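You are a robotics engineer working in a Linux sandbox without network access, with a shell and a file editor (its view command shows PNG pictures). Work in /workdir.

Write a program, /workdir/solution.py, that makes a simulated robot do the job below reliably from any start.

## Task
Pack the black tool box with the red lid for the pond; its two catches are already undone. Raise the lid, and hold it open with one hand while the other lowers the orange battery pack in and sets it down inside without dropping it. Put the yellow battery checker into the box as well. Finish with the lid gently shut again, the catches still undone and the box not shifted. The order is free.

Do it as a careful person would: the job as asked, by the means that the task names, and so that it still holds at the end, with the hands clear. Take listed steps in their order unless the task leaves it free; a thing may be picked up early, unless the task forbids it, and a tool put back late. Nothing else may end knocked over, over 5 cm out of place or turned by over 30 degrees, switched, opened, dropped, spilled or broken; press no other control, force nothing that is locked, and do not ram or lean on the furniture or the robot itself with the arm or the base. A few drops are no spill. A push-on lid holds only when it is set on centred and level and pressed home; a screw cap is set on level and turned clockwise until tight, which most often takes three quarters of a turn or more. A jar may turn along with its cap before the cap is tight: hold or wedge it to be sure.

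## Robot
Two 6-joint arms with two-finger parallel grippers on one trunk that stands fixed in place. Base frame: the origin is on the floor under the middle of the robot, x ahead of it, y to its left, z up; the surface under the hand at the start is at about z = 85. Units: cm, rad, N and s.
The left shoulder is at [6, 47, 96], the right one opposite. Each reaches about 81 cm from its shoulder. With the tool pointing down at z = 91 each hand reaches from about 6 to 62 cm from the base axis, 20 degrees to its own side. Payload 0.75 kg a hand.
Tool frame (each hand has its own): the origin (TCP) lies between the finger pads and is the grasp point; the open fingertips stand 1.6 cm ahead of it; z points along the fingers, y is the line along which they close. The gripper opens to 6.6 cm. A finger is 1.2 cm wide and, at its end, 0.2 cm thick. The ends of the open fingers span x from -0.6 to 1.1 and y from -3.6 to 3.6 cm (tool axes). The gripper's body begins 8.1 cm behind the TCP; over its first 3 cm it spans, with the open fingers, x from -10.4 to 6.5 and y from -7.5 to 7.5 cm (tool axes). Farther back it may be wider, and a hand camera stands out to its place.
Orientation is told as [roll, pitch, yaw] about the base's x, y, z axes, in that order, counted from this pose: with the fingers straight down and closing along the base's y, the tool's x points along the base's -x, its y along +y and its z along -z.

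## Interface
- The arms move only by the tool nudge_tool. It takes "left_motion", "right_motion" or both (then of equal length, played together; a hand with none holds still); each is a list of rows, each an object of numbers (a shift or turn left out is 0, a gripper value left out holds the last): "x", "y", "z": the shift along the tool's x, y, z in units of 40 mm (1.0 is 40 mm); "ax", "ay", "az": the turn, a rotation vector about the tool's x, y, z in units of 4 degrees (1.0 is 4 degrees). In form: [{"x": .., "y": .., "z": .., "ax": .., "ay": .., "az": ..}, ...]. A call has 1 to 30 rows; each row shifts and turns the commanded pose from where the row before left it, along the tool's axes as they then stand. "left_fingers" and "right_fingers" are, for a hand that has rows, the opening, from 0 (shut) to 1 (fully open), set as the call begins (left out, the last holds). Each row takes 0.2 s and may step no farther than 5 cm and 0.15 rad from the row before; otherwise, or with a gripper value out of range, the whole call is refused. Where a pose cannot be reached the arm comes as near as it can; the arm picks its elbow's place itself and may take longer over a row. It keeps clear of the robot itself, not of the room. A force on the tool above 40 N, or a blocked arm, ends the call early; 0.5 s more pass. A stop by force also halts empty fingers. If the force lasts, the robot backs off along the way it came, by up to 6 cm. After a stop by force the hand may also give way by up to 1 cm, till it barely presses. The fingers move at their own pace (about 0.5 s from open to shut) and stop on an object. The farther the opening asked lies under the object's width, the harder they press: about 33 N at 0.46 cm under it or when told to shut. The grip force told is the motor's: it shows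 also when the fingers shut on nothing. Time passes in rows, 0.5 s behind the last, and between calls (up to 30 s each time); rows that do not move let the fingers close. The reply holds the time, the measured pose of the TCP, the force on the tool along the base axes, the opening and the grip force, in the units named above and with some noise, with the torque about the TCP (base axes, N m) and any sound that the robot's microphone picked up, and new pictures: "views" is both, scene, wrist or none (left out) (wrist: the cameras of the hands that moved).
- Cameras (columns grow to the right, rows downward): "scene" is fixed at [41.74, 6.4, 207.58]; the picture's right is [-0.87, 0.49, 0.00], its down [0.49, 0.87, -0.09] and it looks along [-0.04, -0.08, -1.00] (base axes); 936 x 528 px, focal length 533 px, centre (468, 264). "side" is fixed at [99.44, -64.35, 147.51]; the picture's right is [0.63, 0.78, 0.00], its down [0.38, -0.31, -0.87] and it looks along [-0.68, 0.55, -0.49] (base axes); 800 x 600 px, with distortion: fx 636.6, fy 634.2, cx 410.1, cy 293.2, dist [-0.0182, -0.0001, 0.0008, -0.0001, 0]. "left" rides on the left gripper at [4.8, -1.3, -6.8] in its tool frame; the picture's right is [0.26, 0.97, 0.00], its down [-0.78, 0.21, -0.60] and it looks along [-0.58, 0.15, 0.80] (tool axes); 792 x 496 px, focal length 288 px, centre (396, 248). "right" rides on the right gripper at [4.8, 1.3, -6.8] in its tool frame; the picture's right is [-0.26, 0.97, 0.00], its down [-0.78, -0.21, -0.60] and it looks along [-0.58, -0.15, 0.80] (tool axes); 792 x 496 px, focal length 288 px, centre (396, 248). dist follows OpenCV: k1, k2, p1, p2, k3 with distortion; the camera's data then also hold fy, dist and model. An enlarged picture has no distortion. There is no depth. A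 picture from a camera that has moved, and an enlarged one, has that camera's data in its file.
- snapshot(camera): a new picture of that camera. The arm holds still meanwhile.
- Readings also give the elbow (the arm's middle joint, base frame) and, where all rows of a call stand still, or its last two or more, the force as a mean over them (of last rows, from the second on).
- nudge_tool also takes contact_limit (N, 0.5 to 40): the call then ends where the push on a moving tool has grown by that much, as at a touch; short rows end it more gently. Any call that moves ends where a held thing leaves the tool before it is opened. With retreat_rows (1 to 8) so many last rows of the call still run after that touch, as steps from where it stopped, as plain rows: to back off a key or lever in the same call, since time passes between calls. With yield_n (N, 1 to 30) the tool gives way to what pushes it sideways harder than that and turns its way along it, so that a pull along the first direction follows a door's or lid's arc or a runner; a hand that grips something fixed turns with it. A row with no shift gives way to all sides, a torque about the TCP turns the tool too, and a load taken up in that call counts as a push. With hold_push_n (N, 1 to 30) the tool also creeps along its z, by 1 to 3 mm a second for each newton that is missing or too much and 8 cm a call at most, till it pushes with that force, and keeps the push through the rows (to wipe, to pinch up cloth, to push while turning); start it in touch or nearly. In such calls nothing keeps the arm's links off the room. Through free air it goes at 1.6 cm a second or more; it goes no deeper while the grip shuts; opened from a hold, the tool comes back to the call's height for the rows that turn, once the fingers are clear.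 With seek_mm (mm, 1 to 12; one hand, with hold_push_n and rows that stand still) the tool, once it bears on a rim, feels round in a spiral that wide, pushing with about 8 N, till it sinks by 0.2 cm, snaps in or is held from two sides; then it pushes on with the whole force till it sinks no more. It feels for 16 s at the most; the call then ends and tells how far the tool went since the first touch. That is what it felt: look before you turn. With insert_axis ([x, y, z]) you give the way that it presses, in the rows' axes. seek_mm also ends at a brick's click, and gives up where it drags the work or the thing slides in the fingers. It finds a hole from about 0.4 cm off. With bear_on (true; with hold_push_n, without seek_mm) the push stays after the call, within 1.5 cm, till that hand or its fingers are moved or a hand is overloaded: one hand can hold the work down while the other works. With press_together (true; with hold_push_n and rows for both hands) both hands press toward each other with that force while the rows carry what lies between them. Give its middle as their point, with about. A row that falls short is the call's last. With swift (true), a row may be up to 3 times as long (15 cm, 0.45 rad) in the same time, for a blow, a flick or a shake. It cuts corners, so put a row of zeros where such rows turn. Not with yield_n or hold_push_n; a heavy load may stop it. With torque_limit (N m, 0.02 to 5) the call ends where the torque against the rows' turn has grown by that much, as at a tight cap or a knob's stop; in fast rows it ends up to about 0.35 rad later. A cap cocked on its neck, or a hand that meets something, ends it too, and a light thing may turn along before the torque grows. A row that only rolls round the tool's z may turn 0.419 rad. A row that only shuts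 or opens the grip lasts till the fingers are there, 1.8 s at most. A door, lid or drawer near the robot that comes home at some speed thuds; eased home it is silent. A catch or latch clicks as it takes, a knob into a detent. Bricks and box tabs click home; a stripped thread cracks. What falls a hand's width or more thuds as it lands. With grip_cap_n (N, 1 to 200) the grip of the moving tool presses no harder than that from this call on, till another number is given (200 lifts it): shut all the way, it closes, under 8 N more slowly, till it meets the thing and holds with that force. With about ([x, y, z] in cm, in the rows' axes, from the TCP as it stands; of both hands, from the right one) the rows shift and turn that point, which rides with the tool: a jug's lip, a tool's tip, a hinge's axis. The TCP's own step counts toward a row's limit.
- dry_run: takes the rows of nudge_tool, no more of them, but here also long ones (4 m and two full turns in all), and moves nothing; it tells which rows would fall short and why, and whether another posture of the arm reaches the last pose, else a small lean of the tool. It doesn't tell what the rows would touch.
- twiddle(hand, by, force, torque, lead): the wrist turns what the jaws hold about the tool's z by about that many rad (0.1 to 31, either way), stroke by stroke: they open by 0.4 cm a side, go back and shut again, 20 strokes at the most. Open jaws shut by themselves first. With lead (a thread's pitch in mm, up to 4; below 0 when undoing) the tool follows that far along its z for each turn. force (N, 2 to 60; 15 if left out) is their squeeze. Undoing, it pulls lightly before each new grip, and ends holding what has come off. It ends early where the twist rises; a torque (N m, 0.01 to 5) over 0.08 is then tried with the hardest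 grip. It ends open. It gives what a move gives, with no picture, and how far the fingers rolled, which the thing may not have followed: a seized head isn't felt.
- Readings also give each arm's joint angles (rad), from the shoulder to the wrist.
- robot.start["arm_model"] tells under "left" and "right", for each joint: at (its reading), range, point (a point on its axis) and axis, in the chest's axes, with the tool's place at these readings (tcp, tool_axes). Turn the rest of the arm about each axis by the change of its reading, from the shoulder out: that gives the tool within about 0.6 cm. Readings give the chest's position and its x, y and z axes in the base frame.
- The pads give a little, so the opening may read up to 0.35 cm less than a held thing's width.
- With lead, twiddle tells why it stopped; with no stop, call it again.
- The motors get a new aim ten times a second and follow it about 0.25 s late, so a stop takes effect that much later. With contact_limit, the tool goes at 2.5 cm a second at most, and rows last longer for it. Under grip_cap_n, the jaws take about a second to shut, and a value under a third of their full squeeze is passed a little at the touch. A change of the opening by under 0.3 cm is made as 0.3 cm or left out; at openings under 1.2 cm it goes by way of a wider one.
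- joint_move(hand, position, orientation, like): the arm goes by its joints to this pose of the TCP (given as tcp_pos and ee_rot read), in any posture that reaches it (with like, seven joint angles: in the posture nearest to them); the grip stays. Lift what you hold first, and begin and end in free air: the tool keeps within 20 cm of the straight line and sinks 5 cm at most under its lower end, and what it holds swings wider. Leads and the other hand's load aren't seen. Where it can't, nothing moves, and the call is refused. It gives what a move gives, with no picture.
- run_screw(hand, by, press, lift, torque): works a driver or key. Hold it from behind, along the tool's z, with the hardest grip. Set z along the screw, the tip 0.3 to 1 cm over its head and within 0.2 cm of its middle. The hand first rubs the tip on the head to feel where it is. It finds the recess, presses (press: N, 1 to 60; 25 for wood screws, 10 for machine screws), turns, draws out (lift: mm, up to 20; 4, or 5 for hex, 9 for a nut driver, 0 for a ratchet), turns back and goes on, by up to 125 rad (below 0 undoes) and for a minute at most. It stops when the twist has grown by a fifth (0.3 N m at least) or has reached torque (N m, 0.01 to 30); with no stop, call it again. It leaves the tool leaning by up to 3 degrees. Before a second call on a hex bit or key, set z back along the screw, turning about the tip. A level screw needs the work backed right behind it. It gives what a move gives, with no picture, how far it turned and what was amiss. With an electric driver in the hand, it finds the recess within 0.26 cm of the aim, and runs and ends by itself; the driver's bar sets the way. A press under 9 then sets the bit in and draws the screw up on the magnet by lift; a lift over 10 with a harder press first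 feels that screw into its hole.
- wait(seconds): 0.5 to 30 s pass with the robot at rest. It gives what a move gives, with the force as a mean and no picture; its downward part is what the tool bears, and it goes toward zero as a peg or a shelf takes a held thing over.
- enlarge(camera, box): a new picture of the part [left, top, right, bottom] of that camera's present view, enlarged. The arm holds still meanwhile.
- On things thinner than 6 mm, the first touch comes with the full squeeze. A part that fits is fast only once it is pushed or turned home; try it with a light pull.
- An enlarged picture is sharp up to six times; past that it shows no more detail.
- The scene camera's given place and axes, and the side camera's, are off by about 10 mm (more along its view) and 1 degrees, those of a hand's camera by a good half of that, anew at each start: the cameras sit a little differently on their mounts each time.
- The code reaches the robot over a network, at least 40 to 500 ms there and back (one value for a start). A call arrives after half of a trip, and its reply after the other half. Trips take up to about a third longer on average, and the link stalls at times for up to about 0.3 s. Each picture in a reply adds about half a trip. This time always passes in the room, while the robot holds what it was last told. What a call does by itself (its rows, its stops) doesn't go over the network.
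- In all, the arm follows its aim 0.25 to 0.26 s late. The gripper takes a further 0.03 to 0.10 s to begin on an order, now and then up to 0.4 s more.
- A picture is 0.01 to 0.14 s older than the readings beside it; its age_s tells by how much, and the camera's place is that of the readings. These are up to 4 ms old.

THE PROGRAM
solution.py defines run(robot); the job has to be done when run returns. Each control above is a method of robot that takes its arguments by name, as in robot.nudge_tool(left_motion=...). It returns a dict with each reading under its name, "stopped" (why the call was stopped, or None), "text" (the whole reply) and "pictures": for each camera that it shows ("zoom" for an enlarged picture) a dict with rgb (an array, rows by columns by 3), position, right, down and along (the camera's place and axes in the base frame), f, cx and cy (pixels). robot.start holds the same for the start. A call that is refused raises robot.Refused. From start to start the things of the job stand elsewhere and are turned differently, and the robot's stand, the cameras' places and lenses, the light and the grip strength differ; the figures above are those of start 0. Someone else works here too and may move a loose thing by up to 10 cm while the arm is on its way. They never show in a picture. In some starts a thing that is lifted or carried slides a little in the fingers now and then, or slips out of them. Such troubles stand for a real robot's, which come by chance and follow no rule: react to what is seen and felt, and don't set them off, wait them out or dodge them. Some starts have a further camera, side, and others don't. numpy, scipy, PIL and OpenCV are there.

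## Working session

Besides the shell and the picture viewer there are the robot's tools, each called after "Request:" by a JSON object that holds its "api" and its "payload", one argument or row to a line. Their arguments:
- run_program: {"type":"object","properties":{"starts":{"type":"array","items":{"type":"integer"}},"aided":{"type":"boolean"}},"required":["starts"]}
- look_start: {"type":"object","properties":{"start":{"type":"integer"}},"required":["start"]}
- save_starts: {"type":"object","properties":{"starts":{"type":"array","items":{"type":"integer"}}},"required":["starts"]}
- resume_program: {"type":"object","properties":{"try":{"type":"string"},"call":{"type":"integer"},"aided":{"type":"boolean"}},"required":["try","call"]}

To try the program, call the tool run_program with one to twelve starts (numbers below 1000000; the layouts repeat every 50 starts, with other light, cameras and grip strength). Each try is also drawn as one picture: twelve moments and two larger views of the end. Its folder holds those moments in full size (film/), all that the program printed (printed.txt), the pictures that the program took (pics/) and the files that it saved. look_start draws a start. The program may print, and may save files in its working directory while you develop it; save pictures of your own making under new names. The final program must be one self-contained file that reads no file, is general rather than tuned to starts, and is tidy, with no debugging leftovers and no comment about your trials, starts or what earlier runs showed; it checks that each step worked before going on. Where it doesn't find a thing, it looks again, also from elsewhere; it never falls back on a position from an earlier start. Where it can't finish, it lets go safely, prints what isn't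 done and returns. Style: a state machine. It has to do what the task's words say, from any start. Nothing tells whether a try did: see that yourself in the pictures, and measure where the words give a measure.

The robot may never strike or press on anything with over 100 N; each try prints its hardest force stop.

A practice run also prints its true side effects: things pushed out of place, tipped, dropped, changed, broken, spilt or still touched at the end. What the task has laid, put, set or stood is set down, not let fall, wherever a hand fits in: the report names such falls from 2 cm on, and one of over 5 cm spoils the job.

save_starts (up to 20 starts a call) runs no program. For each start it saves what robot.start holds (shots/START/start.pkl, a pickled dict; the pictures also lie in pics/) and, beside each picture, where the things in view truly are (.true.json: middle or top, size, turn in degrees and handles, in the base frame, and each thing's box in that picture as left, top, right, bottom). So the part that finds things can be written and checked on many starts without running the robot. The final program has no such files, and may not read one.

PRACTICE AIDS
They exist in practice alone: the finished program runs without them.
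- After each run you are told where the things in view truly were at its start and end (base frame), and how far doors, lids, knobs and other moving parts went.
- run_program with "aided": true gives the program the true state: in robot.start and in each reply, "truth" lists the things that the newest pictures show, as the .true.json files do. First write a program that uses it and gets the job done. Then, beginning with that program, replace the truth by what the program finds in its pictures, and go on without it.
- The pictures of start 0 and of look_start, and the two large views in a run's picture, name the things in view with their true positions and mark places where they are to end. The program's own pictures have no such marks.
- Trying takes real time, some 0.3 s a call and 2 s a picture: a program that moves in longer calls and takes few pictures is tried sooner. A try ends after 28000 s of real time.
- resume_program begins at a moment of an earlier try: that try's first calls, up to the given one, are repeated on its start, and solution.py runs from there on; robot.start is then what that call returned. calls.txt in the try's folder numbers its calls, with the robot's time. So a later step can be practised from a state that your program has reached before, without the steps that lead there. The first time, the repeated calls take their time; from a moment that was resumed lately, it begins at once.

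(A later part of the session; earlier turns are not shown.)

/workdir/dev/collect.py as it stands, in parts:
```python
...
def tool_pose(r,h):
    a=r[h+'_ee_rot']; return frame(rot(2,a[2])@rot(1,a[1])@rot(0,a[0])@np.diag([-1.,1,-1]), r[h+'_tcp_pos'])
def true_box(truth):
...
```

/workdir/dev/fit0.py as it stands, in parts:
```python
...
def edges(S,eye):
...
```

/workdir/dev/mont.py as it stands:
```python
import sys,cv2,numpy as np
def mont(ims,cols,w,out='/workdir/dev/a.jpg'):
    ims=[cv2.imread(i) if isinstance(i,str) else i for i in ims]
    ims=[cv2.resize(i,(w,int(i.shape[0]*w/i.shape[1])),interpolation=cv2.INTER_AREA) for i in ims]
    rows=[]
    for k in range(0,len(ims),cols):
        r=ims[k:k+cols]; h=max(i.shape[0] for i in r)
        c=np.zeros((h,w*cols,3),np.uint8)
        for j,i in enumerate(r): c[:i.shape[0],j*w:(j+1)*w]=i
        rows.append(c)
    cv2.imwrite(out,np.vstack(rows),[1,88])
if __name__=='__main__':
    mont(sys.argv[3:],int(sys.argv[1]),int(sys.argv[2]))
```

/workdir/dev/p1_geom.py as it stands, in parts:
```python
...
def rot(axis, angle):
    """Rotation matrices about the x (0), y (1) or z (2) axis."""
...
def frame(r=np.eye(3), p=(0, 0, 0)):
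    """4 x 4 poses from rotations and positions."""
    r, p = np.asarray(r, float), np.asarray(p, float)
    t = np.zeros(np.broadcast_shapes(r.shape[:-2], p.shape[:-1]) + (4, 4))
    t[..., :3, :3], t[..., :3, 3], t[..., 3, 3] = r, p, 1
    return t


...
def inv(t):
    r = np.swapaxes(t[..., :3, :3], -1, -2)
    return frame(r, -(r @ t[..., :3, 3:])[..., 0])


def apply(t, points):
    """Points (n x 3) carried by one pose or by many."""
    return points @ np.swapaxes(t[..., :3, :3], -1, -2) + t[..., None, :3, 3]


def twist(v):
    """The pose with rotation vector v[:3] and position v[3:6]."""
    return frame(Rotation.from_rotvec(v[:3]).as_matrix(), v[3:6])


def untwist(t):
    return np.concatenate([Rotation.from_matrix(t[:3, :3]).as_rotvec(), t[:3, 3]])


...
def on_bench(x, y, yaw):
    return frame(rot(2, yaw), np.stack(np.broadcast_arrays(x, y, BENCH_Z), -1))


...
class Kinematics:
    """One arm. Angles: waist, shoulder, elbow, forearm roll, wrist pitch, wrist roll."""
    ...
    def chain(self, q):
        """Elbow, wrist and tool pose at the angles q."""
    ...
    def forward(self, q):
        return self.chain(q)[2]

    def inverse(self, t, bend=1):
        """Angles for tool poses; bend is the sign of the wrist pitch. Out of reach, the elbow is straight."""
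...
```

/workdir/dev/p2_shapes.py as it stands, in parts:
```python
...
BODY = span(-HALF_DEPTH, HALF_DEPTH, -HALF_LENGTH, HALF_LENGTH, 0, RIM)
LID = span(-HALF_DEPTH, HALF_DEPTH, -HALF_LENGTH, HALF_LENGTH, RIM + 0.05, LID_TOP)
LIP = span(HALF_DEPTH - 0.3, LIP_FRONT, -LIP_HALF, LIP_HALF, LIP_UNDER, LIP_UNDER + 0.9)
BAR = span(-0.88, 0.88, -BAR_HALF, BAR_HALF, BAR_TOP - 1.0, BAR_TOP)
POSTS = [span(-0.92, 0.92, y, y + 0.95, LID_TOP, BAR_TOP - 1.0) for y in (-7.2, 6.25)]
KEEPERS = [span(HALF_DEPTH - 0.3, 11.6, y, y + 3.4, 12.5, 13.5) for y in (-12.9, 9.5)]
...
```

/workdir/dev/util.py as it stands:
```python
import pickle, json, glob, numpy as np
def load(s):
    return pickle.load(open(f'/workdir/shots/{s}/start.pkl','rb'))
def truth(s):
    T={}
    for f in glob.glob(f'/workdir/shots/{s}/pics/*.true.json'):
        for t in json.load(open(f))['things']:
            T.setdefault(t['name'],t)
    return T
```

Request:
{"api": "run_program", "payload": {
  "starts": [10,0],
  "aided": true
}}

```text
start 10: the program ran to its end; ended at 203 s after 43 calls; force stops 0; side effects: none; picture: runs/005_start10/film.png
truly, at the start (base frame, cm): tool box lid middle [40.6, -0.4, 101.7], turned to -0.0 degrees (shut 0.0, open 105.0); radio battery pack middle [50.9, -28.1, 87.5], turned 12.0 degrees; tool box middle [40.4, -0.4, 91.1], turned -89.0 degrees; battery checker middle [40.1, 28.6, 86.5], turned -123.0 degrees; vice jaw middle [28.0, -67.0, 92.0], slid to 0.0 (shut 0.0, open 8.0); vice screw bar middle [20.5, -67.0, 89.6], turned to 0.0 degrees (shut 0.0, open 200.0); right tool box catch middle [28.1, -11.7, 93.7], turned to 100.0 degrees (shut 0.0, open 100.0); hull end cap middle [58.5, 55.0, 85.8], turned -90.0 degrees; brass nut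 middle [60.2, -54.6, 86.6], turned 2.0 degrees; left tool box catch middle [28.0, 10.7, 93.7], turned to 100.0 degrees (shut 0.0, open 100.0); deck hatch plate middle [60.0, -41.0, 85.3], turned -90.0 degrees; steel parts dish middle [60.0, -58.0, 87.1], turned -90.0 degrees; brass nut middle [62.2, -55.0, 86.6], turned -90.0 degrees; rudder push rod middle [69.6, 43.4, 95.9], slid to -0.0 (shut 0.0, open 0.7); tray power lead middle [61.2, 25.5, 92.1], turned to 0.0 degrees (shut 0.0, open -25.0); rudder servo wheel middle [65.8, 29.3, 95.4], turned to 0.0 degrees (shut 0.0, open 45.0)
truly, at the end (base frame, cm): tool box lid middle [40.6, -0.4, 101.7], turned to -0.0 degrees (shut 0.0, open 105.0); radio battery pack middle [50.9, -28.1, 87.5], turned 12.0 degrees; tool box middle [40.4, -0.4, 91.1], turned -89.0 degrees; battery checker middle [40.1, 28.6, 86.5], turned -123.0 degrees; vice jaw middle [28.0, -67.0, 92.0], slid to 0.0 (shut 0.0, open 8.0); vice screw bar middle [20.5, -67.0, 89.6], turned to 0.0 degrees (shut 0.0, open 200.0); right tool box catch middle [28.1, -11.7, 93.7], turned to 100.0 degrees (shut 0.0, open 100.0); hull end cap middle [58.5, 55.0, 85.8], turned -90.0 degrees; brass nut middle [60.2, -54.6, 86.6], turned 2.0 degrees; deck hatch plate middle [60.0, -41.0, 85.3], turned -90.0 degrees; left tool box catch middle [28.0, 10.7, 93.7], turned to 100.0 degrees (shut 0.0, open 100.0); steel parts dish middle [60.0, -58.0, 87.1], turned -90.0 degrees; brass nut middle [62.2, -55.0, 86.6], turned -90.0 degrees; rudder push rod middle [69.6, 43.4, 95.9], slid to -0.0 (shut 0.0, open 0.7); tray power lead middle [61.2, 25.5, 92.1], turned to 0.0 degrees (shut 0.0, open -25.0); rudder servo wheel middle [65.8, 29.3, 95.4], turned to 0.0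 degrees (shut 0.0, open 45.0)
truly, parts that move: tool box lid turns from 0 (shut) to 105 (open) degrees: -0 at the start, -0 to -0 on the way, -0 at the end; vice jaw slides from 0 (shut) to 80 (open) mm: 0 at the start, 0 to 0 on the way, 0 at the end; vice screw bar turns from 0 (shut) to 200 (open) degrees: 0 at the start, 0 to 0 on the way, 0 at the end; right tool box catch turns from 0 (shut) to 100 (open) degrees: 100 at the start, 100 to 100 on the way, 100 at the end; left tool box catch turns from 0 (shut) to 100 (open) degrees: 100 at the start, 100 to 100 on the way, 100 at the end; rudder push rod slides from 0 (shut) to 7 (open) mm: -0 at the start, -0 to -0 on the way, -0 at the end; tray power lead turns from 0 (shut) to -25 (open) degrees: 0 at the start, 0 to 0 on the way, 0 at the end; rudder servo wheel turns from 0 (shut) to 45 (open) degrees: 0 at the start, 0 to 0 on the way, 0 at the end
3 [-0.082  0.005  0.015  0.072 -0.04  -0.056] [0.82  0.021] [0.032 0.002] [2.9, 0.3, -7.8]
4 [ 0.009 -0.011 -0.006  0.002  0.006  0.017] [0.427 0.029] [0.04 0.  ] [-2.5, -0.6, 6.6]
5 [-0.012 -0.009  0.019  0.021  0.007 -0.011] [0.651 0.017] [0.069 0.002] [0.7, 7.0, -9.8]
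6 [-0.005 -0.008 -0.002  0.008 -0.001  0.005] [0.343 0.016] [0.048 0.002] [-0.1, 0.0, 8.0]
7 [ 0.071  0.007 -0.003 -0.111  0.017  0.127] [0.207 0.02 ] [0.058 0.003] [5.1, -3.9, 7.4]
8 [ 0.001 -0.003  0.013  0.016 -0.001 -0.005] [0.599 0.016] [0.08  0.001] [-7.8, 8.4, -5.0]
9 [-0.002  0.008 -0.016  0.009 -0.    -0.013] [0.191 0.012] [0.09  0.001] [-27.3, -1.8, -9.7]
10 [-0.     0.013 -0.008  0.006  0.003  0.008] [0.246 0.013] [0.064 0.001] [8.9, 1.3, 8.5]
11 [-0.014  0.004  0.005  0.02   0.004 -0.   ] [0.297 0.016] [0.049 0.003] [-5.1, 15.1, -22.5]
12 [-0.017  0.006 -0.005  0.017 -0.005  0.002] [0.162 0.015] [0.07  0.002] [5.9, -1.3, 11.8]
13 [-0.003 -0.009  0.005  0.013 -0.005 -0.012] [0.227 0.014] [0.026 0.002] [-15.4, -1.7, -6.1]
14 [ 0.005  0.014  0.001 -0.005 -0.004  0.   ] [0.503 0.014] [0.022 0.002] [5.4, 0.2, -3.5]
right 293
0 [ 0.01   0.014 -0.005 -0.007 -0.001 -0.002] [0.318 0.013] [0.007 0.001] [10.2, 0.1, 6.1]
1 [ 0.002 -0.005  0.001 -0.01   0.007  0.011] [0.217 0.008] [0.082 0.002] [-1.7, -3.3, 3.2]
2 [ 0.009 -0.003  0.006 -0.017  0.001  0.004] [0.294 0.015] [0.018 0.002] [-4.0, -3.8, -4.4]
3 [ 0.006  0.012 -0.004 -0.013 -0.001 -0.003] [0.43  0.017] [0.033 0.003] [7.8, 5.0, 6.2]
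4 [ 0.013  0.     0.003 -0.013  0.003  0.004] [0.211 0.009] [0.026 0.003] [0.6, -5.4, -8.3]
5 [ 0.009 -0.005 -0.009 -0.016  0.008  0.002] [0.451 0.015] [0.042 0.001] [1.4, 1.3, 7.0]
6 [ 0.024  0.007 -0.006 -0.014 -0.023  0.002] [0.129 0.01 ] [0.07  0.002] [4.9, -3.7, 6.5]
7 [ 0.014  0.003  0.001 -0.015  0.005 -0.008] [0.295 0.019] [0.024 0.001] [0.0, -10.6, -20.6]
8 [ 0.001  0.015 -0.007 -0.012  0.     0.   ] [0.492 0.014] [0.039 0.002] [11.6, 0.1, 3.5]
9 [-0.001  0.002  0.003 -0.003 -0.004 -0.005] [0.264 0.006] [0.048 0.002] [-24.1, 1.8, -7.5]
10 [ 0.003  0.018 -0.007 -0.023  0.005  0.02 ] [0.645 0.022] [0.074 0.002] [10.9, 4.4, 5.1]
11 [ 0.006 -0.005  0.005 -0.007  0.003 -0.002] [0.274 0.009] [0.014 0.002] [-4.5, -2.2, -4.3]
12 [ 0.005 -0.001 -0.005 -0.004  0.     0.004] [0.118 0.005] [0.072 0.003] [-17.4, 3.5, -15.3]
13 [ 0.001  0.009 -0.014 -0.007  0.003  0.007] [0.211 0.01 ] [0.097 0.001] [-19.5, 0.4, -4.5]
14 [ 0.002  0.014 -0.009 -0.001  0.003  0.006] [0.3   0.011] [0.03  0.002] [9.8, -0.6, 5.8]

start 0: the program ran to its end; ended at 235 s after 43 calls; force stops 0; side effects: none; picture: runs/005_start0/film.png
truly, at the start (base frame, cm): tool box lid middle [43.5, -10.4, 101.7], turned to -0.0 degrees (shut 0.0, open 105.0); radio battery pack middle [50.0, -43.3, 87.5], turned 104.0 degrees; tool box middle [43.7, -10.4, 91.1], turned 93.0 degrees; battery checker middle [47.4, 34.3, 86.5], turned 81.0 degrees; vice jaw middle [28.0, -72.0, 92.0], slid to 0.0 (shut 0.0, open 8.0); vice screw bar middle [20.5, -72.0, 89.6], turned to 0.0 degrees (shut 0.0, open 200.0); hull end cap middle [58.5, 50.0, 85.8], turned -90.0 degrees; deck hatch plate middle [60.0, -46.0, 85.3], turned -90.0 degrees; left tool box catch middle [56.5, -21.0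, 93.7], turned to 100.0 degrees (shut 0.0, open 100.0); brass nut middle [60.2, -59.6, 86.6], turned 2.0 degrees; steel parts dish middle [60.0, -63.0, 87.1], turned -90.0 degrees
truly, at the end (base frame, cm): tool box lid middle [43.5, -10.4, 101.7], turned to -0.0 degrees (shut 0.0, open 105.0); radio battery pack middle [50.0, -43.3, 87.5], turned 104.0 degrees; tool box middle [43.7, -10.4, 91.1], turned 93.0 degrees; battery checker middle [47.4, 34.3, 86.5], turned 81.0 degrees; vice jaw middle [28.0, -72.0, 92.0], slid to 0.0 (shut 0.0, open 8.0); vice screw bar middle [20.5, -72.0, 89.6], turned to 0.0 degrees (shut 0.0, open 200.0); hull end cap middle [58.5, 50.0, 85.8], turned -90.0 degrees; deck hatch plate middle [60.0, -46.0, 85.3], turned -90.0 degrees; left tool box catch middle [56.5, -21.0, 93.7], turned to 100.0 degrees (shut 0.0, open 100.0); brass nut middle [60.2, -59.6, 86.6], turned 2.0 degrees; rudder push rod middle [69.6, 38.4, 95.9], slid to -0.0 (shut 0.0, open 0.7); steel parts dish middle [60.0, -63.0, 87.1], turned -90.0 degrees
truly, parts that move: tool box lid turns from 0 (shut) to 105 (open) degrees: -0 at the start, -0 to -0 on the way, -0 at the end; vice jaw slides from 0 (shut) to 80 (open) mm: 0 at the start, 0 to 0 on the way, 0 at the end; vice screw bar turns from 0 (shut) to 200 (open) degrees: 0 at the start, 0 to 0 on the way, 0 at the end; left tool box catch turns from 0 (shut) to 100 (open) degrees: 100 at the start, 100 to 100 on the way, 100 at the end; tray power lead turns from 0 (shut) to -25 (open) degrees: 0 at the start, 0 to 0 on the way, 0 at the end; rudder servo wheel turns from 0 (shut) to 45 (open) degrees: 0 at the start, 0 to 0 on the way, 0 at the end; right tool box catch turns from 0 (shut) to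 100 (open) degrees: 100 at the start, 100 to 100 on the way, 100 at the end; plane servo wheel turns from 0 (shut) to 45 (open) degrees: -0 at the start, -0 to -0 on the way, -0 at the end
0.023 -0.004  0.03   0.009 -0.029] [0.833 0.028] [0.046 0.002] [8.5, -11.3, 6.5]
4 [-0.001  0.007 -0.006  0.006 -0.    -0.006] [0.285 0.011] [0.062 0.002] [-25.9, -0.9, -12.5]
5 [-0.002  0.016 -0.008  0.003 -0.009  0.002] [0.347 0.009] [0.082 0.003] [12.9, -3.6, 4.2]
6 [-0.002  0.003 -0.002  0.003  0.002 -0.005] [0.126 0.008] [0.059 0.003] [-30.1, 6.5, -9.9]
7 [ 0.002  0.021 -0.007  0.006  0.004  0.002] [0.989 0.019] [0.035 0.001] [10.7, -3.9, 9.5]
8 [-0.003  0.001 -0.002  0.011  0.002 -0.002] [0.092 0.008] [0.049 0.002] [-11.2, 5.5, -17.8]
9 [-0.003  0.    -0.012  0.012  0.001 -0.003] [0.354 0.015] [0.083 0.002] [-2.3, -1.3, 3.8]
10 [-0.002  0.033  0.001  0.004  0.001 -0.009] [1.753 0.042] [0.029 0.002] [0.2, -1.9, -9.1]
11 [ 0.002  0.007 -0.01   0.005  0.005 -0.012] [0.263 0.014] [0.057 0.002] [-20.5, 8.6, -15.3]
12 [-0.012  0.018 -0.011  0.004 -0.011 -0.002] [0.481 0.009] [0.042 0.001] [12.2, -1.1, 4.8]
13 [-0.002  0.002  0.005  0.009 -0.005  0.   ] [0.288 0.012] [0.075 0.002] [-8.7, 9.3, -5.3]
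14 [-0.001  0.016  0.014 -0.005 -0.009 -0.005] [0.82  0.021] [0.1   0.001] [-0.7, -1.2, -10.1]
right 285
0 [ 0.004  0.004 -0.004  0.001 -0.002 -0.022] [0.084 0.02 ] [0.037 0.003] [8.3, -2.0, 5.2]
1 [ 0.001 -0.008  0.006 -0.008 -0.003  0.009] [0.232 0.012] [0.053 0.002] [-6.9, -1.5, -16.5]
2 [-0.001 -0.007  0.009 -0.003 -0.002 -0.004] [0.226 0.005] [0.096 0.002] [-12.0, 3.3, -20.1]
3 [ 0.005  0.02  -0.008 -0.02  -0.001  0.009] [0.715 0.021] [0.027 0.001] [10.1, 4.0, 9.9]
4 [ 0.001 -0.007  0.007 -0.006 -0.005  0.008] [0.092 0.012] [0.057 0.002] [-15.4, 5.8, -16.3]
5 [-0.     0.028  0.007 -0.009  0.003  0.003] [1.332 0.034] [0.055 0.002] [3.0, 17.2, 9.6]
6 [-0.018 -0.008  0.002  0.007  0.006 -0.014] [0.146 0.014] [0.099 0.002] [1.3, -2.9, 9.0]
7 [-0.003 -0.001  0.    -0.003  0.001 -0.005] [0.195 0.005] [0.067 0.002] [-2.1, 1.3, -1.4]
8 [ 0.021  0.005  0.006 -0.03  -0.005  0.026] [0.306 0.01 ] [0.024 0.003] [4.4, 1.7, 9.6]
9 [ 0.     0.002  0.007 -0.022  0.011  0.014] [0.307 0.017] [0.09  0.002] [-0.7, 0.6, 7.3]
10 [ 0.136 -0.004  0.006 -0.159 -0.071  0.144] [0.21  0.015] [0.058 0.001] [4.8, 0.1, 7.5]
11 [ 0.015 -0.004  0.027 -0.036  0.009  0.029] [0.821 0.022] [0.078 0.001] [0.2, -9.5, -9.4]
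12 [ 0.012  0.003  0.001 -0.001 -0.015 -0.018] [0.121 0.019] [0.047 0.002] [7.6, 1.6, 5.7]
13 [-0.008 -0.016  0.019  0.003 -0.002 -0.002] [0.465 0.01 ] [0.058 0.004] [5.3, -4.6, -7.7]
14 [ 0.002 -0.016  0.019 -0.004 -0.011  0.007] [0.323 0.013] [0.054 0.002] [-9.4, -2.4, -12.1]
```

```bash
cd /workdir/dev; cat > p3_vision.py <<'E'

# ---------------------------------------------------------------- seeing

class View:
    """A picture with its camera; free marks the pixels that the hand's own fingers don't cover."""

    def __init__(self, picture):
        self.rgb = picture["rgb"].astype(np.float32)
        self.f, self.centre = picture["f"], np.array([picture["cx"], picture["cy"]]) - 0.5
        u, _, v = np.linalg.svd(np.column_stack([picture["right"], picture["down"], picture["along"]]))
        self.pose = frame(u @ v, picture["position"])
        self.free = np.ones(self.rgb.shape[:2], np.uint8)

    def project(self, points):
        """Pixels of points given in the camera's frame."""
        return self.centre + self.f * points[..., :2] / np.maximum(points[..., 2:], 0.2)

    def on_level(self, pixels, z, pose):
        """Where the rays through pixels meet the level z when the camera has this pose."""
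        rays = np.column_stack([(np.atleast_2d(pixels) - self.centre) / self.f,
                                np.ones(np.size(pixels) // 2)]) @ pose[:3, :3].T
        return pose[:3, 3] + rays * ((z - pose[2, 3]) / np.minimum(rays[:, 2:], -1e-3))

    def sample(self, image, pixels, order=1):
        return map_coordinates(image, [pixels[..., 1], pixels[..., 0]], order=order, cval=0)

    def outline(self, points):
        return cv2.convexHull(np.clip(self.project(points), -2e4, 2e4).round().astype(np.int32))

    def cover(self, points):
        """Mark the convex body with these corners (camera frame) as in the way."""
        cv2.fillConvexPoly(self.free, self.outline(points), 0)

    def smooth(self, sigma=0.8):
        return cv2.GaussianBlur(self.rgb, (0, 0), sigma).transpose(2, 0, 1)


def redness(view):
    r, g, b = view.smooth()
    return np.minimum(r - 2 * g + b, 1.5 * (r - b)) / (r + g + b + 90)


def corners(block):
    return np.array([[x, y, z] for x in block[:, 0] for y in block[:, 1] for z in block[:, 2]])


def ray_hits(block, eye, rays):
    """The part of each ray's length at which it enters the block, or infinity."""
    t = (block[:, None] - eye) / np.where(np.abs(rays) < 1e-9, 1e-9, rays)
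    near, far = t.min(0).max(1), t.max(0).min(1)
    return np.where((near < far) & (near > 0), near, np.inf)


def block_outline(block, radius, eye, step, flat_foot=False):
    """Points on the outline of a rounded block as seen from eye, and the outward normals there."""
    points, normals = [np.zeros((0, 3))], [np.zeros((0, 3))]
    for axis, (a, b) in enumerate([(1, 2), (0, 2), (0, 1)]):
        low, high = block[0, axis] + radius + 0.1, block[1, axis] - radius - 0.1
        along = np.linspace(low, high, max(3, int((high - low) / step)))
        for i, j in ((0, 0), (0, 1), (1, 0), (1, 1)):
            r = 0.05 if flat_foot and b == 2 and j == 0 else radius
            core, n = np.zeros(3), np.zeros(3)
            core[a], core[b] = block[i, a] + r * (1 - 2 * i), block[j, b] + r * (1 - 2 * j)
            n[a], n[b] = eye[b] - core[b], core[a] - eye[a]
            n *= np.sign(n[a] * (2 * i - 1)) / np.linalg.norm(n)
            if n[b] * (2 * j - 1) > 0:
                points.append(core + r * n + along[:, None] * np.eye(3)[axis])
                normals.append(np.tile(n, (len(along), 1)))
    return np.vstack(points), np.vstack(normals)


# Block, rounding, sampling step, whether it is red.
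LID_PARTS = [(LID, 0.55, 0.8, True), (LIP, 0.2, 0.3, True), (BAR, 0.3, 0.5, False)] + [
    (post, 0.15, 0.3, False) for post in POSTS]


def lid_edges(eye):
    """Borders of the lid's red as seen from eye (lid frame): points, and normals that lead out of the red."""
    blocks = [part[0] for part in LID_PARTS] + KEEPERS + [BODY]
    colours = np.array([part[3] for part in LID_PARTS] + [2, 2, 0])
    points, normals = [], []
    for k, (block, radius, step, red) in enumerate(LID_PARTS):
        p, n = block_outline(block, radius, eye, step, flat_foot=k == 0)
        others = [i for i in range(len(blocks)) if i != k]
        beside = np.array([ray_hits(blocks[i], eye, p + 0.25 * n - eye) for i in others])
        before = np.array([ray_hits(blocks[i], eye, p - 0.15 * n - eye) for i in others]).min(0)
        backdrop = np.where(np.isfinite(beside.min(0)), colours[others][beside.argmin(0)], 0)
        seen = (backdrop == (not red)) & (before > 1 - 0.4 / np.linalg.norm(p - eye, axis=1))
        points.append(p[seen])
        normals.append(n[seen] * (1 if red else -1))
    return np.vstack(points), np.vstack(normals)


def find_steps(view, image, pixels, directions, reach, least):
    """Along each direction, the place near the pixel where the image falls most steeply."""
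    s = np.linspace(-reach, reach, 2 * int(min(2 * reach, 30)) + 1)
    track = pixels[:, None] + s[:, None] * directions[:, None]
    wide = max(1.5, s[1] - s[0]) * directions[:, None]
    fall = view.sample(image, track - wide) - view.sample(image, track + wide)
    free = np.minimum(view.sample(view.free, track - wide, 0), view.sample(view.free, track + wide, 0))
    score = fall * free * (1 - 0.4 * (s / reach) ** 2)
    rows, k = np.arange(len(s) and len(pixels)), np.clip(score.argmax(1), 1, len(s) - 2)
    left, mid, right = fall[rows, k - 1], fall[rows, k], fall[rows, k + 1]
    fine = np.clip((left - right) / np.minimum(2 * (left - 2 * mid + right), -1e-6), -0.5, 0.5)
    found = (score[rows, k] > least) & (mid >= np.maximum(left, right) - 0.1 * least)
    return s[k] + fine * (s[1] - s[0]), found, free[:, len(s) // 2] > 0


class Fit:
    """Fits a model's edges to a picture. place(x) is the model's pose in the camera's frame;
    spread is the expected size of each x. Holds x, its covariance and the share of edges that agree."""

    def __init__(self, view, image, edges, place, spread, x, reaches, least):
        weights = np.diag(1 / np.square(spread)) if np.ndim(spread) == 1 else np.linalg.inv(spread)
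        self.x, self.cov, self.count, self.share = np.array(x, float), np.linalg.inv(weights), 0, 0.0
        self.data = np.zeros_like(weights)
        for reach in reaches:
            pose = place(self.x)
            points, normals = edges(inv(pose)[:3, 3])
            seen = apply(pose, points)
            pixels = view.project(seen)
            out = view.project(apply(pose, points + 0.01 * normals)) - pixels
            out /= np.linalg.norm(out, axis=1, keepdims=True) + 1e-12
            offset, found, free = find_steps(view, image, pixels, out, reach, least)
            free &= seen[:, 2] > 2
            found &= free
            if found.sum() < 8:
                self.count, self.share = 0, 0.0
                break
            slope = np.stack([((view.project(apply(place(self.x + d), points)) - pixels) * out).sum(1)[found] / 1e-4
                              for d in 1e-4 * np.eye(len(self.x))], 1)
            offset, step = offset[found], np.zeros(len(self.x))
            noise = 0.5 + 0.12 * reach
            for scale in (4, 3, 2, 1.5, 1, 1):
                trust = (1 + ((offset - slope @ step) / (scale * noise)) ** 2) ** -1.5 / (8 * noise ** 2)
                self.data = (slope.T * trust) @ slope
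                self.cov = np.linalg.inv(self.data + weights)
                step = self.cov @ ((slope.T * trust) @ offset - weights @ self.x)
            self.x += step
            self.count = int((np.abs(offset - slope @ step) < 2 * noise).sum())
            self.share = self.count / free.sum()
        self.pose = place(self.x)

E
cat > lib.py <<'E'
import os,pickle,glob
for f in sorted(glob.glob('/workdir/dev/p[0-9]_*.py')): exec(compile(open(f).read(),f,'exec'))
from util import *
from mont import mont
np.set_printoptions(suppress=True,precision=2,linewidth=170)
def tool_pose(r,h):
    a=r[h+'_ee_rot']; return frame(rot(2,a[2])@rot(1,a[1])@rot(0,a[0])@np.diag([-1.,1,-1]), r[h+'_tcp_pos'])
def true_box(T):
    L=T['tool box lid']; piv=np.array(L['pivot']); hd=np.array(L['handles'][0])
    a=np.arctan2(hd[1]-piv[1],hd[0]-piv[0]); m=(piv+hd)/2
    return on_bench(m[0]-.28*np.cos(a),m[1]-.28*np.sin(a),a)
def draw(view,pose,edges,im=None,col=(0,255,0)):
    if im is None:
        im=view.rgb[:,:,::-1].astype(np.uint8).copy(); im[view.free==0,0]=120
    P,N=edges(inv(pose)[:3,3])
    for u in view.project(apply(pose,P)):
        if abs(u).max()<5000: cv2.circle(im,(int(u[0]*16),int(u[1]*16)),14,col,-1,cv2.LINE_AA,4)
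    return im
E
cat > an1.py <<'E'
from lib import *
import sys
def hull(w,sg,m=0.45):
    p=np.array([[x,y,z] for z,xs,ys in ((1.6+m,(-.5-m,.9+m),(-m,.2+m)),(-4.2,(-2.5-m,2.7+m),(.3-m,2.5+m)),(-6.9,(-2.4,2.7+m),(.3-m,2.5+m))) for x in xs for y in ys])
    p[:,1]=sg*(p[:,1]+w/2); return p
out=[];ims=[]
for run in sys.argv[1:]:
    D=pickle.load(open(f'../runs/{run}/data.pkl','rb')); B=true_box({t['name']:t for t in D['start']['truth']})
    for d in D['data']:
        v=View(d['pic']); M=inv(d['T'])@v.pose
        for sg in(1,-1): v.cover(apply(inv(M),hull(6.6,sg)))
        F=redness(v); best=None
        place=lambda x: inv(v.pose@twist(x))@B
        for a in(-.06,0,.06):
            for b in(-.06,0,.06):
                f=Fit(v,F,lid_edges,place,[.08]*3+[1.5]*3,[a,b,0,0,0,0],[25,15,10,6,4,3,2.5],.03)
                if best is None or f.count>best.count: best=f
        f=best; Ttrue=v.pose@twist(f.x)@inv(M); e=untwist(inv(d['T'])@Ttrue)
        print(run,d['hand'],f.count,round(f.share,2),np.degrees(e[:3]),e[3:],'| base',Ttrue[:3,3]-d['T'][:3,3],np.sqrt(np.diag(f.cov))[3:].max().round(2))
        out.append(dict(run=run,hand=d['hand'],q=d['q'],goal=d['goal'],last=d['last'],T=d['T'],M=M,cam=v.pose@twist(f.x),data=f.data,count=f.count,share=f.share,start={k:D['start'][k] for k in('arm_model','chest position')}))
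        ims.append(draw(v,f.pose,lid_edges,draw(v,place(np.zeros(6)),lid_edges,col=(255,255,0))))
pickle.dump(out,open('cams.pkl','wb')); mont(ims[:3]+ims[15:18],2,700)
E
time python3 an1.py 005_start10 005_start0 | cut -c5-
```

```text
start10 left 69 0.53 [ 4.1   0.87 -1.64] [ 0.35 -1.33 -0.04] | base [-0.4   0.21 -1.3 ] 0.26
start10 left 59 0.65 [ 2.    1.49 -0.82] [ 0.68 -0.97 -0.07] | base [-0.47  0.26 -1.06] 0.43
start10 left 93 0.77 [ 0.13  4.85 -4.23] [ 1.83 -0.3   0.11] | base [-1.26 -0.34 -1.33] 0.44
start10 left 109 0.66 [-0.98  0.39  0.34] [ 0.65  0.3  -0.04] | base [ 0.2   0.4  -0.56] 0.58
start10 left 91 0.72 [ 2.65 -0.31  0.07] [ 0.38 -1.6   0.45] | base [ 0.19  0.29 -1.67] 0.25
start10 left 155 0.72 [ 1.4   2.6  -0.52] [ 0.82 -0.03 -0.3 ] | base [ 0.08 -0.07  0.87] 0.35
start10 left 118 0.71 [ 0.88  1.73 -0.62] [ 0.24 -0.15 -0.38] | base [-0.24  0.38 -0.13] 0.33
start10 left 163 0.71 [ 1.5  -0.9  -0.42] [ 0.84 -0.91 -0.76] | base [0.23 0.75 1.23] 0.29
start10 left 106 0.65 [0.4  0.12 0.65] [-0.05 -0.12 -0.44] | base [-0.31  0.31  0.13] 0.21
start10 left 108 0.76 [ 1.31  3.71 -4.67] [ 1.13 -0.75  1.05] | base [-0.58 -0.47 -1.54] 0.37
start10 left 128 0.7 [-1.51  0.91 -0.77] [ 0.13 -0.74 -0.45] | base [-0.77  0.    0.42] 0.47
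start10 left 165 0.79 [ 1.08  3.43 -2.96] [ 0.59  0.32 -0.76] | base [0.   0.13 1.01] 0.42
start10 left 133 0.72 [-0.38 -0.9  -2.32] [-1.34 -0.24 -0.31] | base [0.93 1.04 0.08] 0.52
start10 left 118 0.76 [-1.51 -3.55 -1.46] [0.03 0.9  0.55] | base [-0.72 -0.54 -0.56] 0.18
start10 left 0 0.0 [ 1.78 -4.03  2.05] [-0.5  -0.38 -0.32] | base [ 0.51 -0.38  0.31] 1.5
start10 right 116 0.6 [ 0.56 -1.61  1.66] [ 0.28  0.65 -1.26] | base [-0.41 -0.58  1.26] 0.3
start10 right 125 0.64 [0.79 2.37 0.81] [ 0.02 -0.91 -0.45] | base [-0.96  0.31 -0.1 ] 0.18
start10 right 127 0.67 [ 1.11 -1.88 -0.06] [-0.1  -0.84 -0.72] | base [ 0.45 -0.19  0.99] 0.18
start10 right 127 0.67 [-1.73 -0.25 -0.01] [ 0.27 -0.25 -0.04] | base [-0.34  0.14  0.06] 0.31
start10 right 173 0.73 [ 1.6  1.1 -0.1] [ 0.34 -0.97 -0.68] | base [-0.57  0.75  0.8 ] 0.42
start10 right 106 0.76 [ 2.44  2.08 -0.01] [-0.5  -0.9   0.77] | base [-0.46  1.2  -0.08] 0.45
start10 right 84 0.74 [ 2.67 -0.25 -0.31] [ 0.25 -0.15  0.15] | base [ 0.31 -0.1  -0.07] 0.54
start10 right 119 0.61 [-2.06  1.56 -0.83] [ 0.03 -0.69 -0.56] | base [-0.6  -0.63 -0.19] 0.56
start10 right 112 0.69 [ 1.69 -1.32  0.74] [-0.7  -0.61 -0.24] | base [ 0.88 -0.37  0.1 ] 0.43
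start10 right 148 0.7 [-1.81  1.51 -0.45] [-0.23 -0.62  0.11] | base [-0.64 -0.07 -0.18] 0.23
start10 right 99 0.67 [2.13 0.78 1.6 ] [ 0.53 -0.46  0.24] | base [0.63 0.11 0.36] 0.26
start10 right 107 0.68 [ 1.77 -1.21  0.54] [ 0.24 -1.03 -0.17] | base [ 0.78 -0.17  0.72] 0.36
start10 right 141 0.75 [ 3.19  1.5  -1.44] [-0.68  0.03  0.32] | base [-0.63  0.4   0.08] 0.52
start10 right 151 0.72 [-1.97  1.58 -0.49] [-0.24 -0.74  0.11] | base [-0.76 -0.1  -0.17] 0.22
start10 right 0 0.0 [ 3.55 -2.62  2.05] [-0.25 -0.59 -0.32] | base [ 0.25 -0.59  0.32] 1.5
start0 left 96 0.85 [ 1.21  1.44 -1.52] [0.91 0.35 0.84] | base [ 0.53  0.5  -1.07] 0.61
start0 left 106 0.69 [-0.17 -0.4  -1.43] [ 0.23  0.89 -0.84] | base [-0.02  1.25 -0.02] 0.31
start0 left 98 0.84 [ 1.32  1.49 -1.61] [0.89 0.41 0.84] | base [ 0.61  0.49 -1.03] 0.62
start0 left 110 0.59 [ 1.43 -1.21 -1.77] [ 0.66 -0.48  0.6 ] | base [ 1.01  0.   -0.11] 0.14
start0 left 152 0.66 [-0.41  0.67  0.21] [0.74 0.64 0.37] | base [-1.03 -0.09 -0.13] 0.25
start0 left 140 0.89 [ 1.05 -0.51 -0.8 ] [0.34 0.04 0.32] | base [ 0.22 -0.12 -0.4 ] 0.23
start0 left 95 0.77 [ 0.89  1.05 -1.72] [ 0.74 -0.24 -0.2 ] | base [-0.41  0.59 -0.36] 0.2
start0 left 126 0.7 [-0.35  0.4  -0.23] [0.86 0.9  0.65] | base [-0.82 -0.74 -0.87] 0.29
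start0 left 118 0.7 [ 0.32  0.59 -0.03] [ 0.16 -1.13  0.57] | base [-0.42 -0.08 -1.2 ] 0.42
start0 left 95 0.68 [-0.62 -0.06 -0.98] [0.6  0.3  0.02] | base [ 0.1  -0.3   0.59] 0.16
start0 left 137 0.7 [ 0.65  0.   -0.27] [ 0.58 -0.72  0.43] | base [-0.44 -0.12 -0.91] 0.3
start0 left 112 0.65 [ 1.01  0.24 -0.27] [ 0.   -0.24  0.26] | base [-0.    0.01 -0.36] 0.3
start0 left 57 0.47 [-0.36 -0.96 -0.48] [ 0.05 -0.56  0.78] | base [ 0.1  -0.66 -0.69] 0.47
start0 left 135 0.67 [-1.38 -0.36 -2.09] [ 0.43 -0.17  0.69] | base [ 0.52 -0.64  0.11] 0.17
start0 left 0 0.0 [ 1.79 -4.03  2.04] [-0.5  -0.38 -0.32] | base [ 0.51 -0.38  0.31] 1.5
start0 right 99 0.77 [-0.09  0.53 -3.28] [-0.25  1.03  0.07] | base [ 0.43 -0.34 -0.91] 0.33
start0 right 153 0.81 [-0.64  0.79 -3.63] [ 0.5   0.03 -1.22] | base [ 0.08 -0.78  1.06] 0.37
start0 right 142 0.78 [-0.96  0.7  -3.68] [-0.57  0.43  0.1 ] | base [ 0.43 -0.51 -0.28] 0.53
start0 right 125 0.72 [ 1.12  2.24 -3.29] [-0.79  0.97 -0.95] | base [-0.83  0.14  1.33] 0.47
start0 right 121 0.66 [-0.03  0.67 -3.28] [-0.28 -0.22  0.52] | base [ 0.43  0.41 -0.2 ] 0.39
start0 right 101 0.63 [-0.04  1.05 -3.98] [ 0.32  1.2  -2.07] | base [-1.25  0.71  1.94] 0.5
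start0 right 103 0.69 [-0.35  1.48 -2.81] [ 0.29 -0.82 -0.65] | base [-0.06 -0.77  0.76] 0.84
start0 right 137 0.71 [-1.19  0.6  -3.08] [-0.82 -0.35  0.17] | base [ 0.81 -0.13 -0.39] 0.42
start0 right 130 0.69 [-0.39  0.71 -4.  ] [ 0.38 -0.32 -0.92] | base [-0.34 -0.15  0.98] 0.35
start0 right 110 0.7 [ 2.04  1.11 -5.29] [-0.74  0.04 -0.05] | base [-0.45  0.18 -0.56] 0.37
start0 right 64 0.79 [ 1.29  0.53 -4.71] [ 0.04  0.13 -0.02] | base [-0.08  0.06 -0.1 ] 0.55
start0 right 97 0.68 [-1.83 -0.14 -5.85] [1.01 0.17 0.37] | base [-0.45  0.88 -0.45] 0.35
start0 right 123 0.68 [ 0.03  0.77 -3.76] [-0.2   1.04  0.13] | base [ 0.35 -0.32 -0.96] 0.3
start0 right 132 0.68 [-0.24  0.5  -3.18] [-0.51  0.87 -0.83] | base [ 0.03 -0.86  0.98] 0.65
start0 right 12 0.75 [-0.61  1.49 -2.5 ] [0.51 0.4  0.09] | base [-0.51  0.41 -0.09] 1.48
real	0m22.105s
user	0m21.391s
sys	0m0.426s
```

View /workdir/dev/a.jpg

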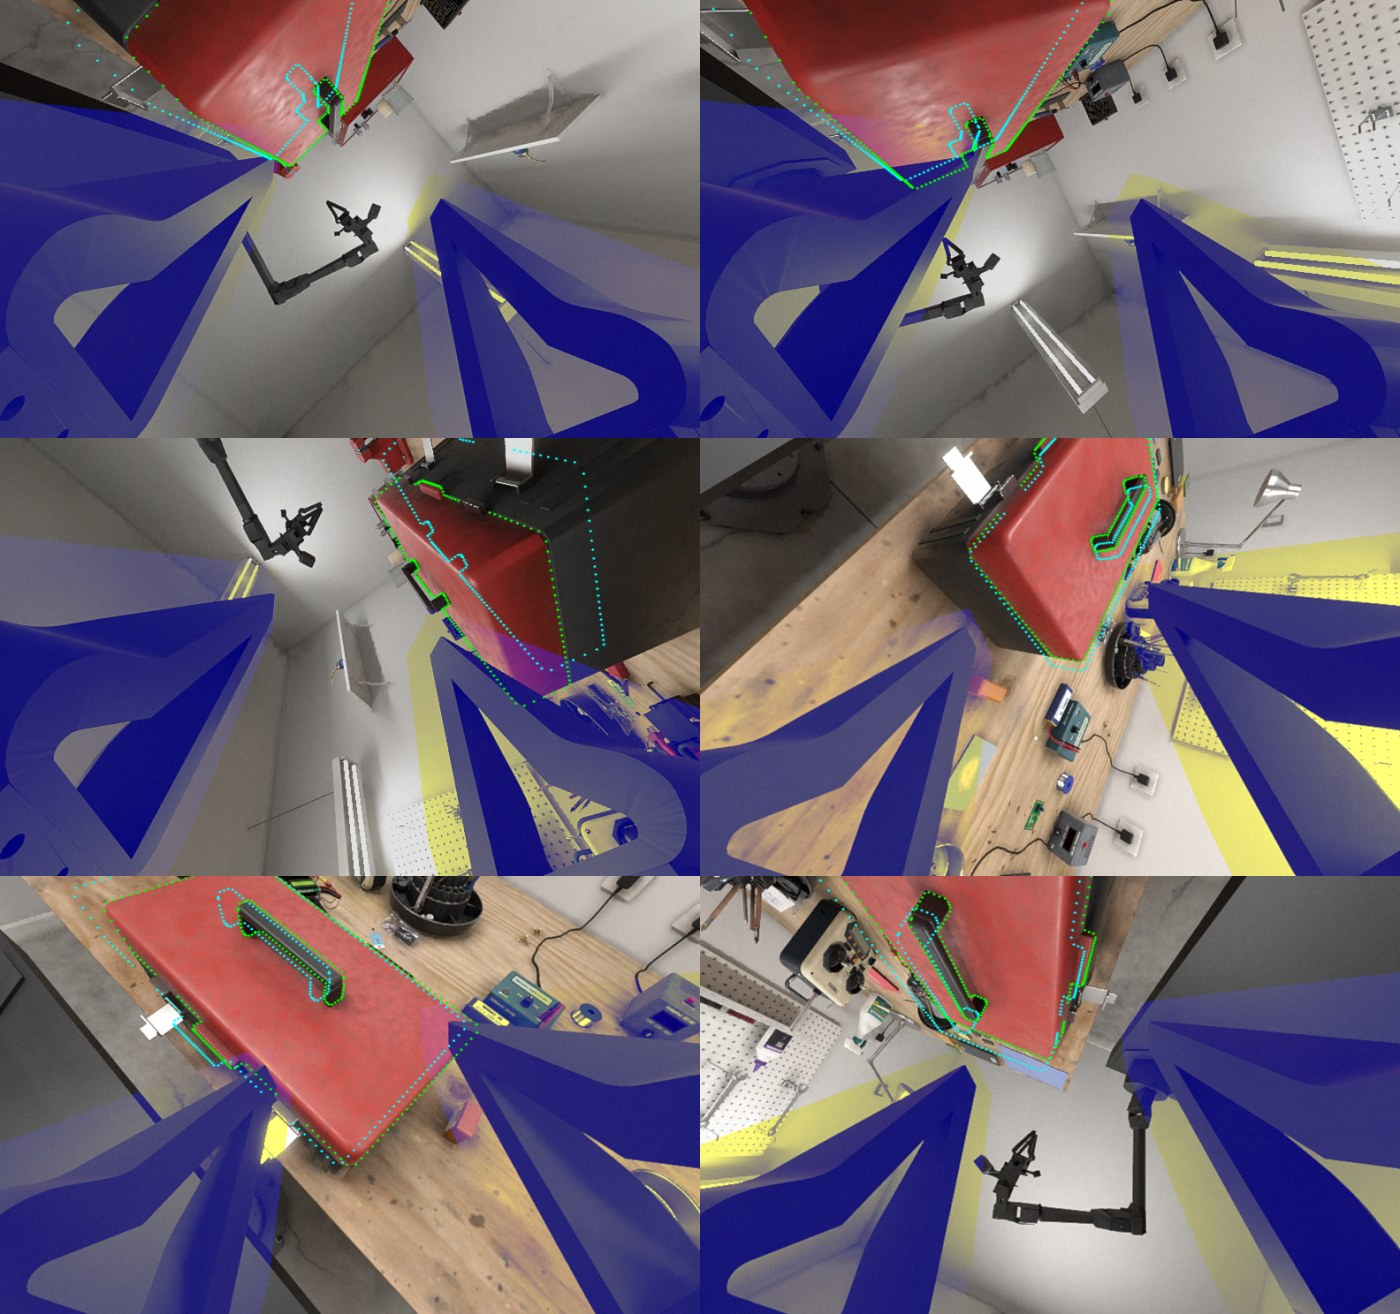

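```bash
cd /workdir/dev; cat > an2.py <<'E'
from lib import *
C=[c for c in pickle.load(open('cams.pkl','rb')) if c['count']>50]
def grav(K,q):
    def U(q):
        e,w,T=K.chain(q)
        return (0.79*(.3*K.shoulder+.7*e)[2]+0.32*(.65*e+.35*w)[2]+.41*(.17*e+.83*w)[2]+.115*(w+4.7*T[:3,2])[2]+.25*(w+9*T[:3,2])[2]+.42*(w+10.5*T[:3,2]-2*T[:3,0])[2]+.17*(w+15*T[:3,2])[2])*.0981
    return np.array([-(U(q+1e-4*e)-U(q-1e-4*e))/2e-4 for e in np.eye(6)])
groups=sorted(set((c['run'],c['hand']) for c in C))
for mode in ('off','off+sag','off+sag+sgnG','off+sag+dir','off+sag+sgnG+dir'):
  for g in groups:
    A=[];b=[];cs=[c for c in C if (c['run'],c['hand'])==g]
    for c in cs:
        K=Kinematics(c['start'],c['hand']); q=K.inverse(c['T']); cam0=c['T']@c['M']
        Jq=np.array([untwist(inv(cam0)@K.forward(q+1e-5*e)@inv(K.forward(q))@cam0)/1e-5 for e in np.eye(6)]).T
        t=grav(K,q); c['t']=t; dr=np.sign(c['goal']-c['last'])
        F=[np.eye(6),Jq,Jq*t*('sag' in mode),Jq*np.tanh(t/.03)*('sgnG' in mode),Jq*dr*('dir' in mode)]
        L=np.linalg.cholesky(np.linalg.inv(np.linalg.inv(c['data']+1e-3*np.eye(6))+np.diag([.002]*3+[.05]*3)**2)).T
        A.append(L@np.hstack(F)); b.append(L@untwist(inv(cam0)@c['cam'])); c['F']=np.hstack(F); c['L']=L
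    A=np.vstack(A);b=np.concatenate(b)
    sp=np.r_[[.01]*3,[.4]*3,[.01,.01,.01,.03,.03,.05],[.003,.003,.005,.05,.05,.1],[.01]*3,[.03]*3,[.01]*3,[.03]*3]
    x=np.linalg.solve(A.T@A+np.diag(sp**-2.),A.T@b); r=b-A@x
    print(mode,g[0][4:],g[1],'rms',round(r.std(),2),'of',round(b.std(),2))
    if mode=='off+sag+sgnG+dir': print('   mount',np.degrees(x[:3]),x[3:6],'off',np.degrees(x[6:12]),'\n   sag',np.degrees(x[12:18]),'sgn',np.degrees(x[18:24]),'dir',np.degrees(x[24:]))
print(np.array([c['t'] for c in C]).std(0),np.array([c['t'] for c in C]).mean(0))
E
python3 an2.py
```

```text
off start0 left rms 1.53 of 5.29
off start0 right rms 3.28 of 7.24
off start10 left rms 1.41 of 10.52
off start10 right rms 1.86 of 6.74
off+sag start0 left rms 1.48 of 5.29
off+sag start0 right rms 3.2 of 7.24
off+sag start10 left rms 1.38 of 10.52
off+sag start10 right rms 1.77 of 6.74
off+sag+sgnG start0 left rms 1.47 of 5.29
off+sag+sgnG start0 right rms 3.07 of 7.24
off+sag+sgnG start10 left rms 1.29 of 10.52
off+sag+sgnG start10 right rms 1.68 of 6.74
off+sag+dir start0 left rms 1.46 of 5.29
off+sag+dir start0 right rms 2.38 of 7.24
off+sag+dir start10 left rms 1.32 of 10.52
off+sag+dir start10 right rms 1.72 of 6.74
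off+sag+sgnG+dir start0 left rms 1.45 of 5.29
   mount [ 0.14 -0.04 -0.09] [ 0.18 -0.68 -0.  ] off [ 0.39  0.28 -0.12  0.08  1.44 -0.75] 
   sag [ 0.   -0.03 -0.02 -0.16 -0.06 -4.42] sgn [ 0.    0.28 -0.12 -0.2  -0.05  0.04] dir [-0.01  0.03  0.   -0.08  0.03  0.08]
off+sag+sgnG+dir start0 right rms 2.22 of 7.24
   mount [ 0.74  0.12 -0.06] [ 0.03  0.22 -0.09] off [ 0.28  0.51 -0.48 -0.45  0.18 -3.39] 
   sag [ 0.   -0.02  0.17  0.67 -0.31 -9.13] sgn [ 0.   -0.8  -0.48 -0.01 -0.1   0.23] dir [ 0.89  0.54  0.21  0.68 -0.01 -0.43]
off+sag+sgnG+dir start10 left rms 1.22 of 10.52
   mount [ 0.14 -0.56 -0.59] [-0.06 -0.06 -0.48] off [-1.63 -0.15 -0.12  3.83 -1.02 -3.58] 
   sag [ 0.   -0.06  0.03  0.39  0.3   4.88] sgn [ 0.    0.25 -0.12 -0.08  0.01 -0.48] dir [-0.05  0.11 -0.   -0.04  0.1  -0.06]
off+sag+sgnG+dir start10 right rms 1.64 of 6.74
   mount [ 0.07 -0.19 -0.03] [-0.52  0.23  0.1 ] off [-0.12 -1.14  0.07  0.92 -1.75 -0.38] 
   sag [ 0.    0.17  0.17  0.56 -0.8  -0.11] sgn [ 0.   -0.24  0.07 -0.27  0.32  0.32] dir [ 0.02 -0.17 -0.03 -0.02  0.05 -0.09]
[0.   2.89 0.55 0.57 0.33 0.05] [0.   3.22 4.22 0.1  0.33 0.  ]
```

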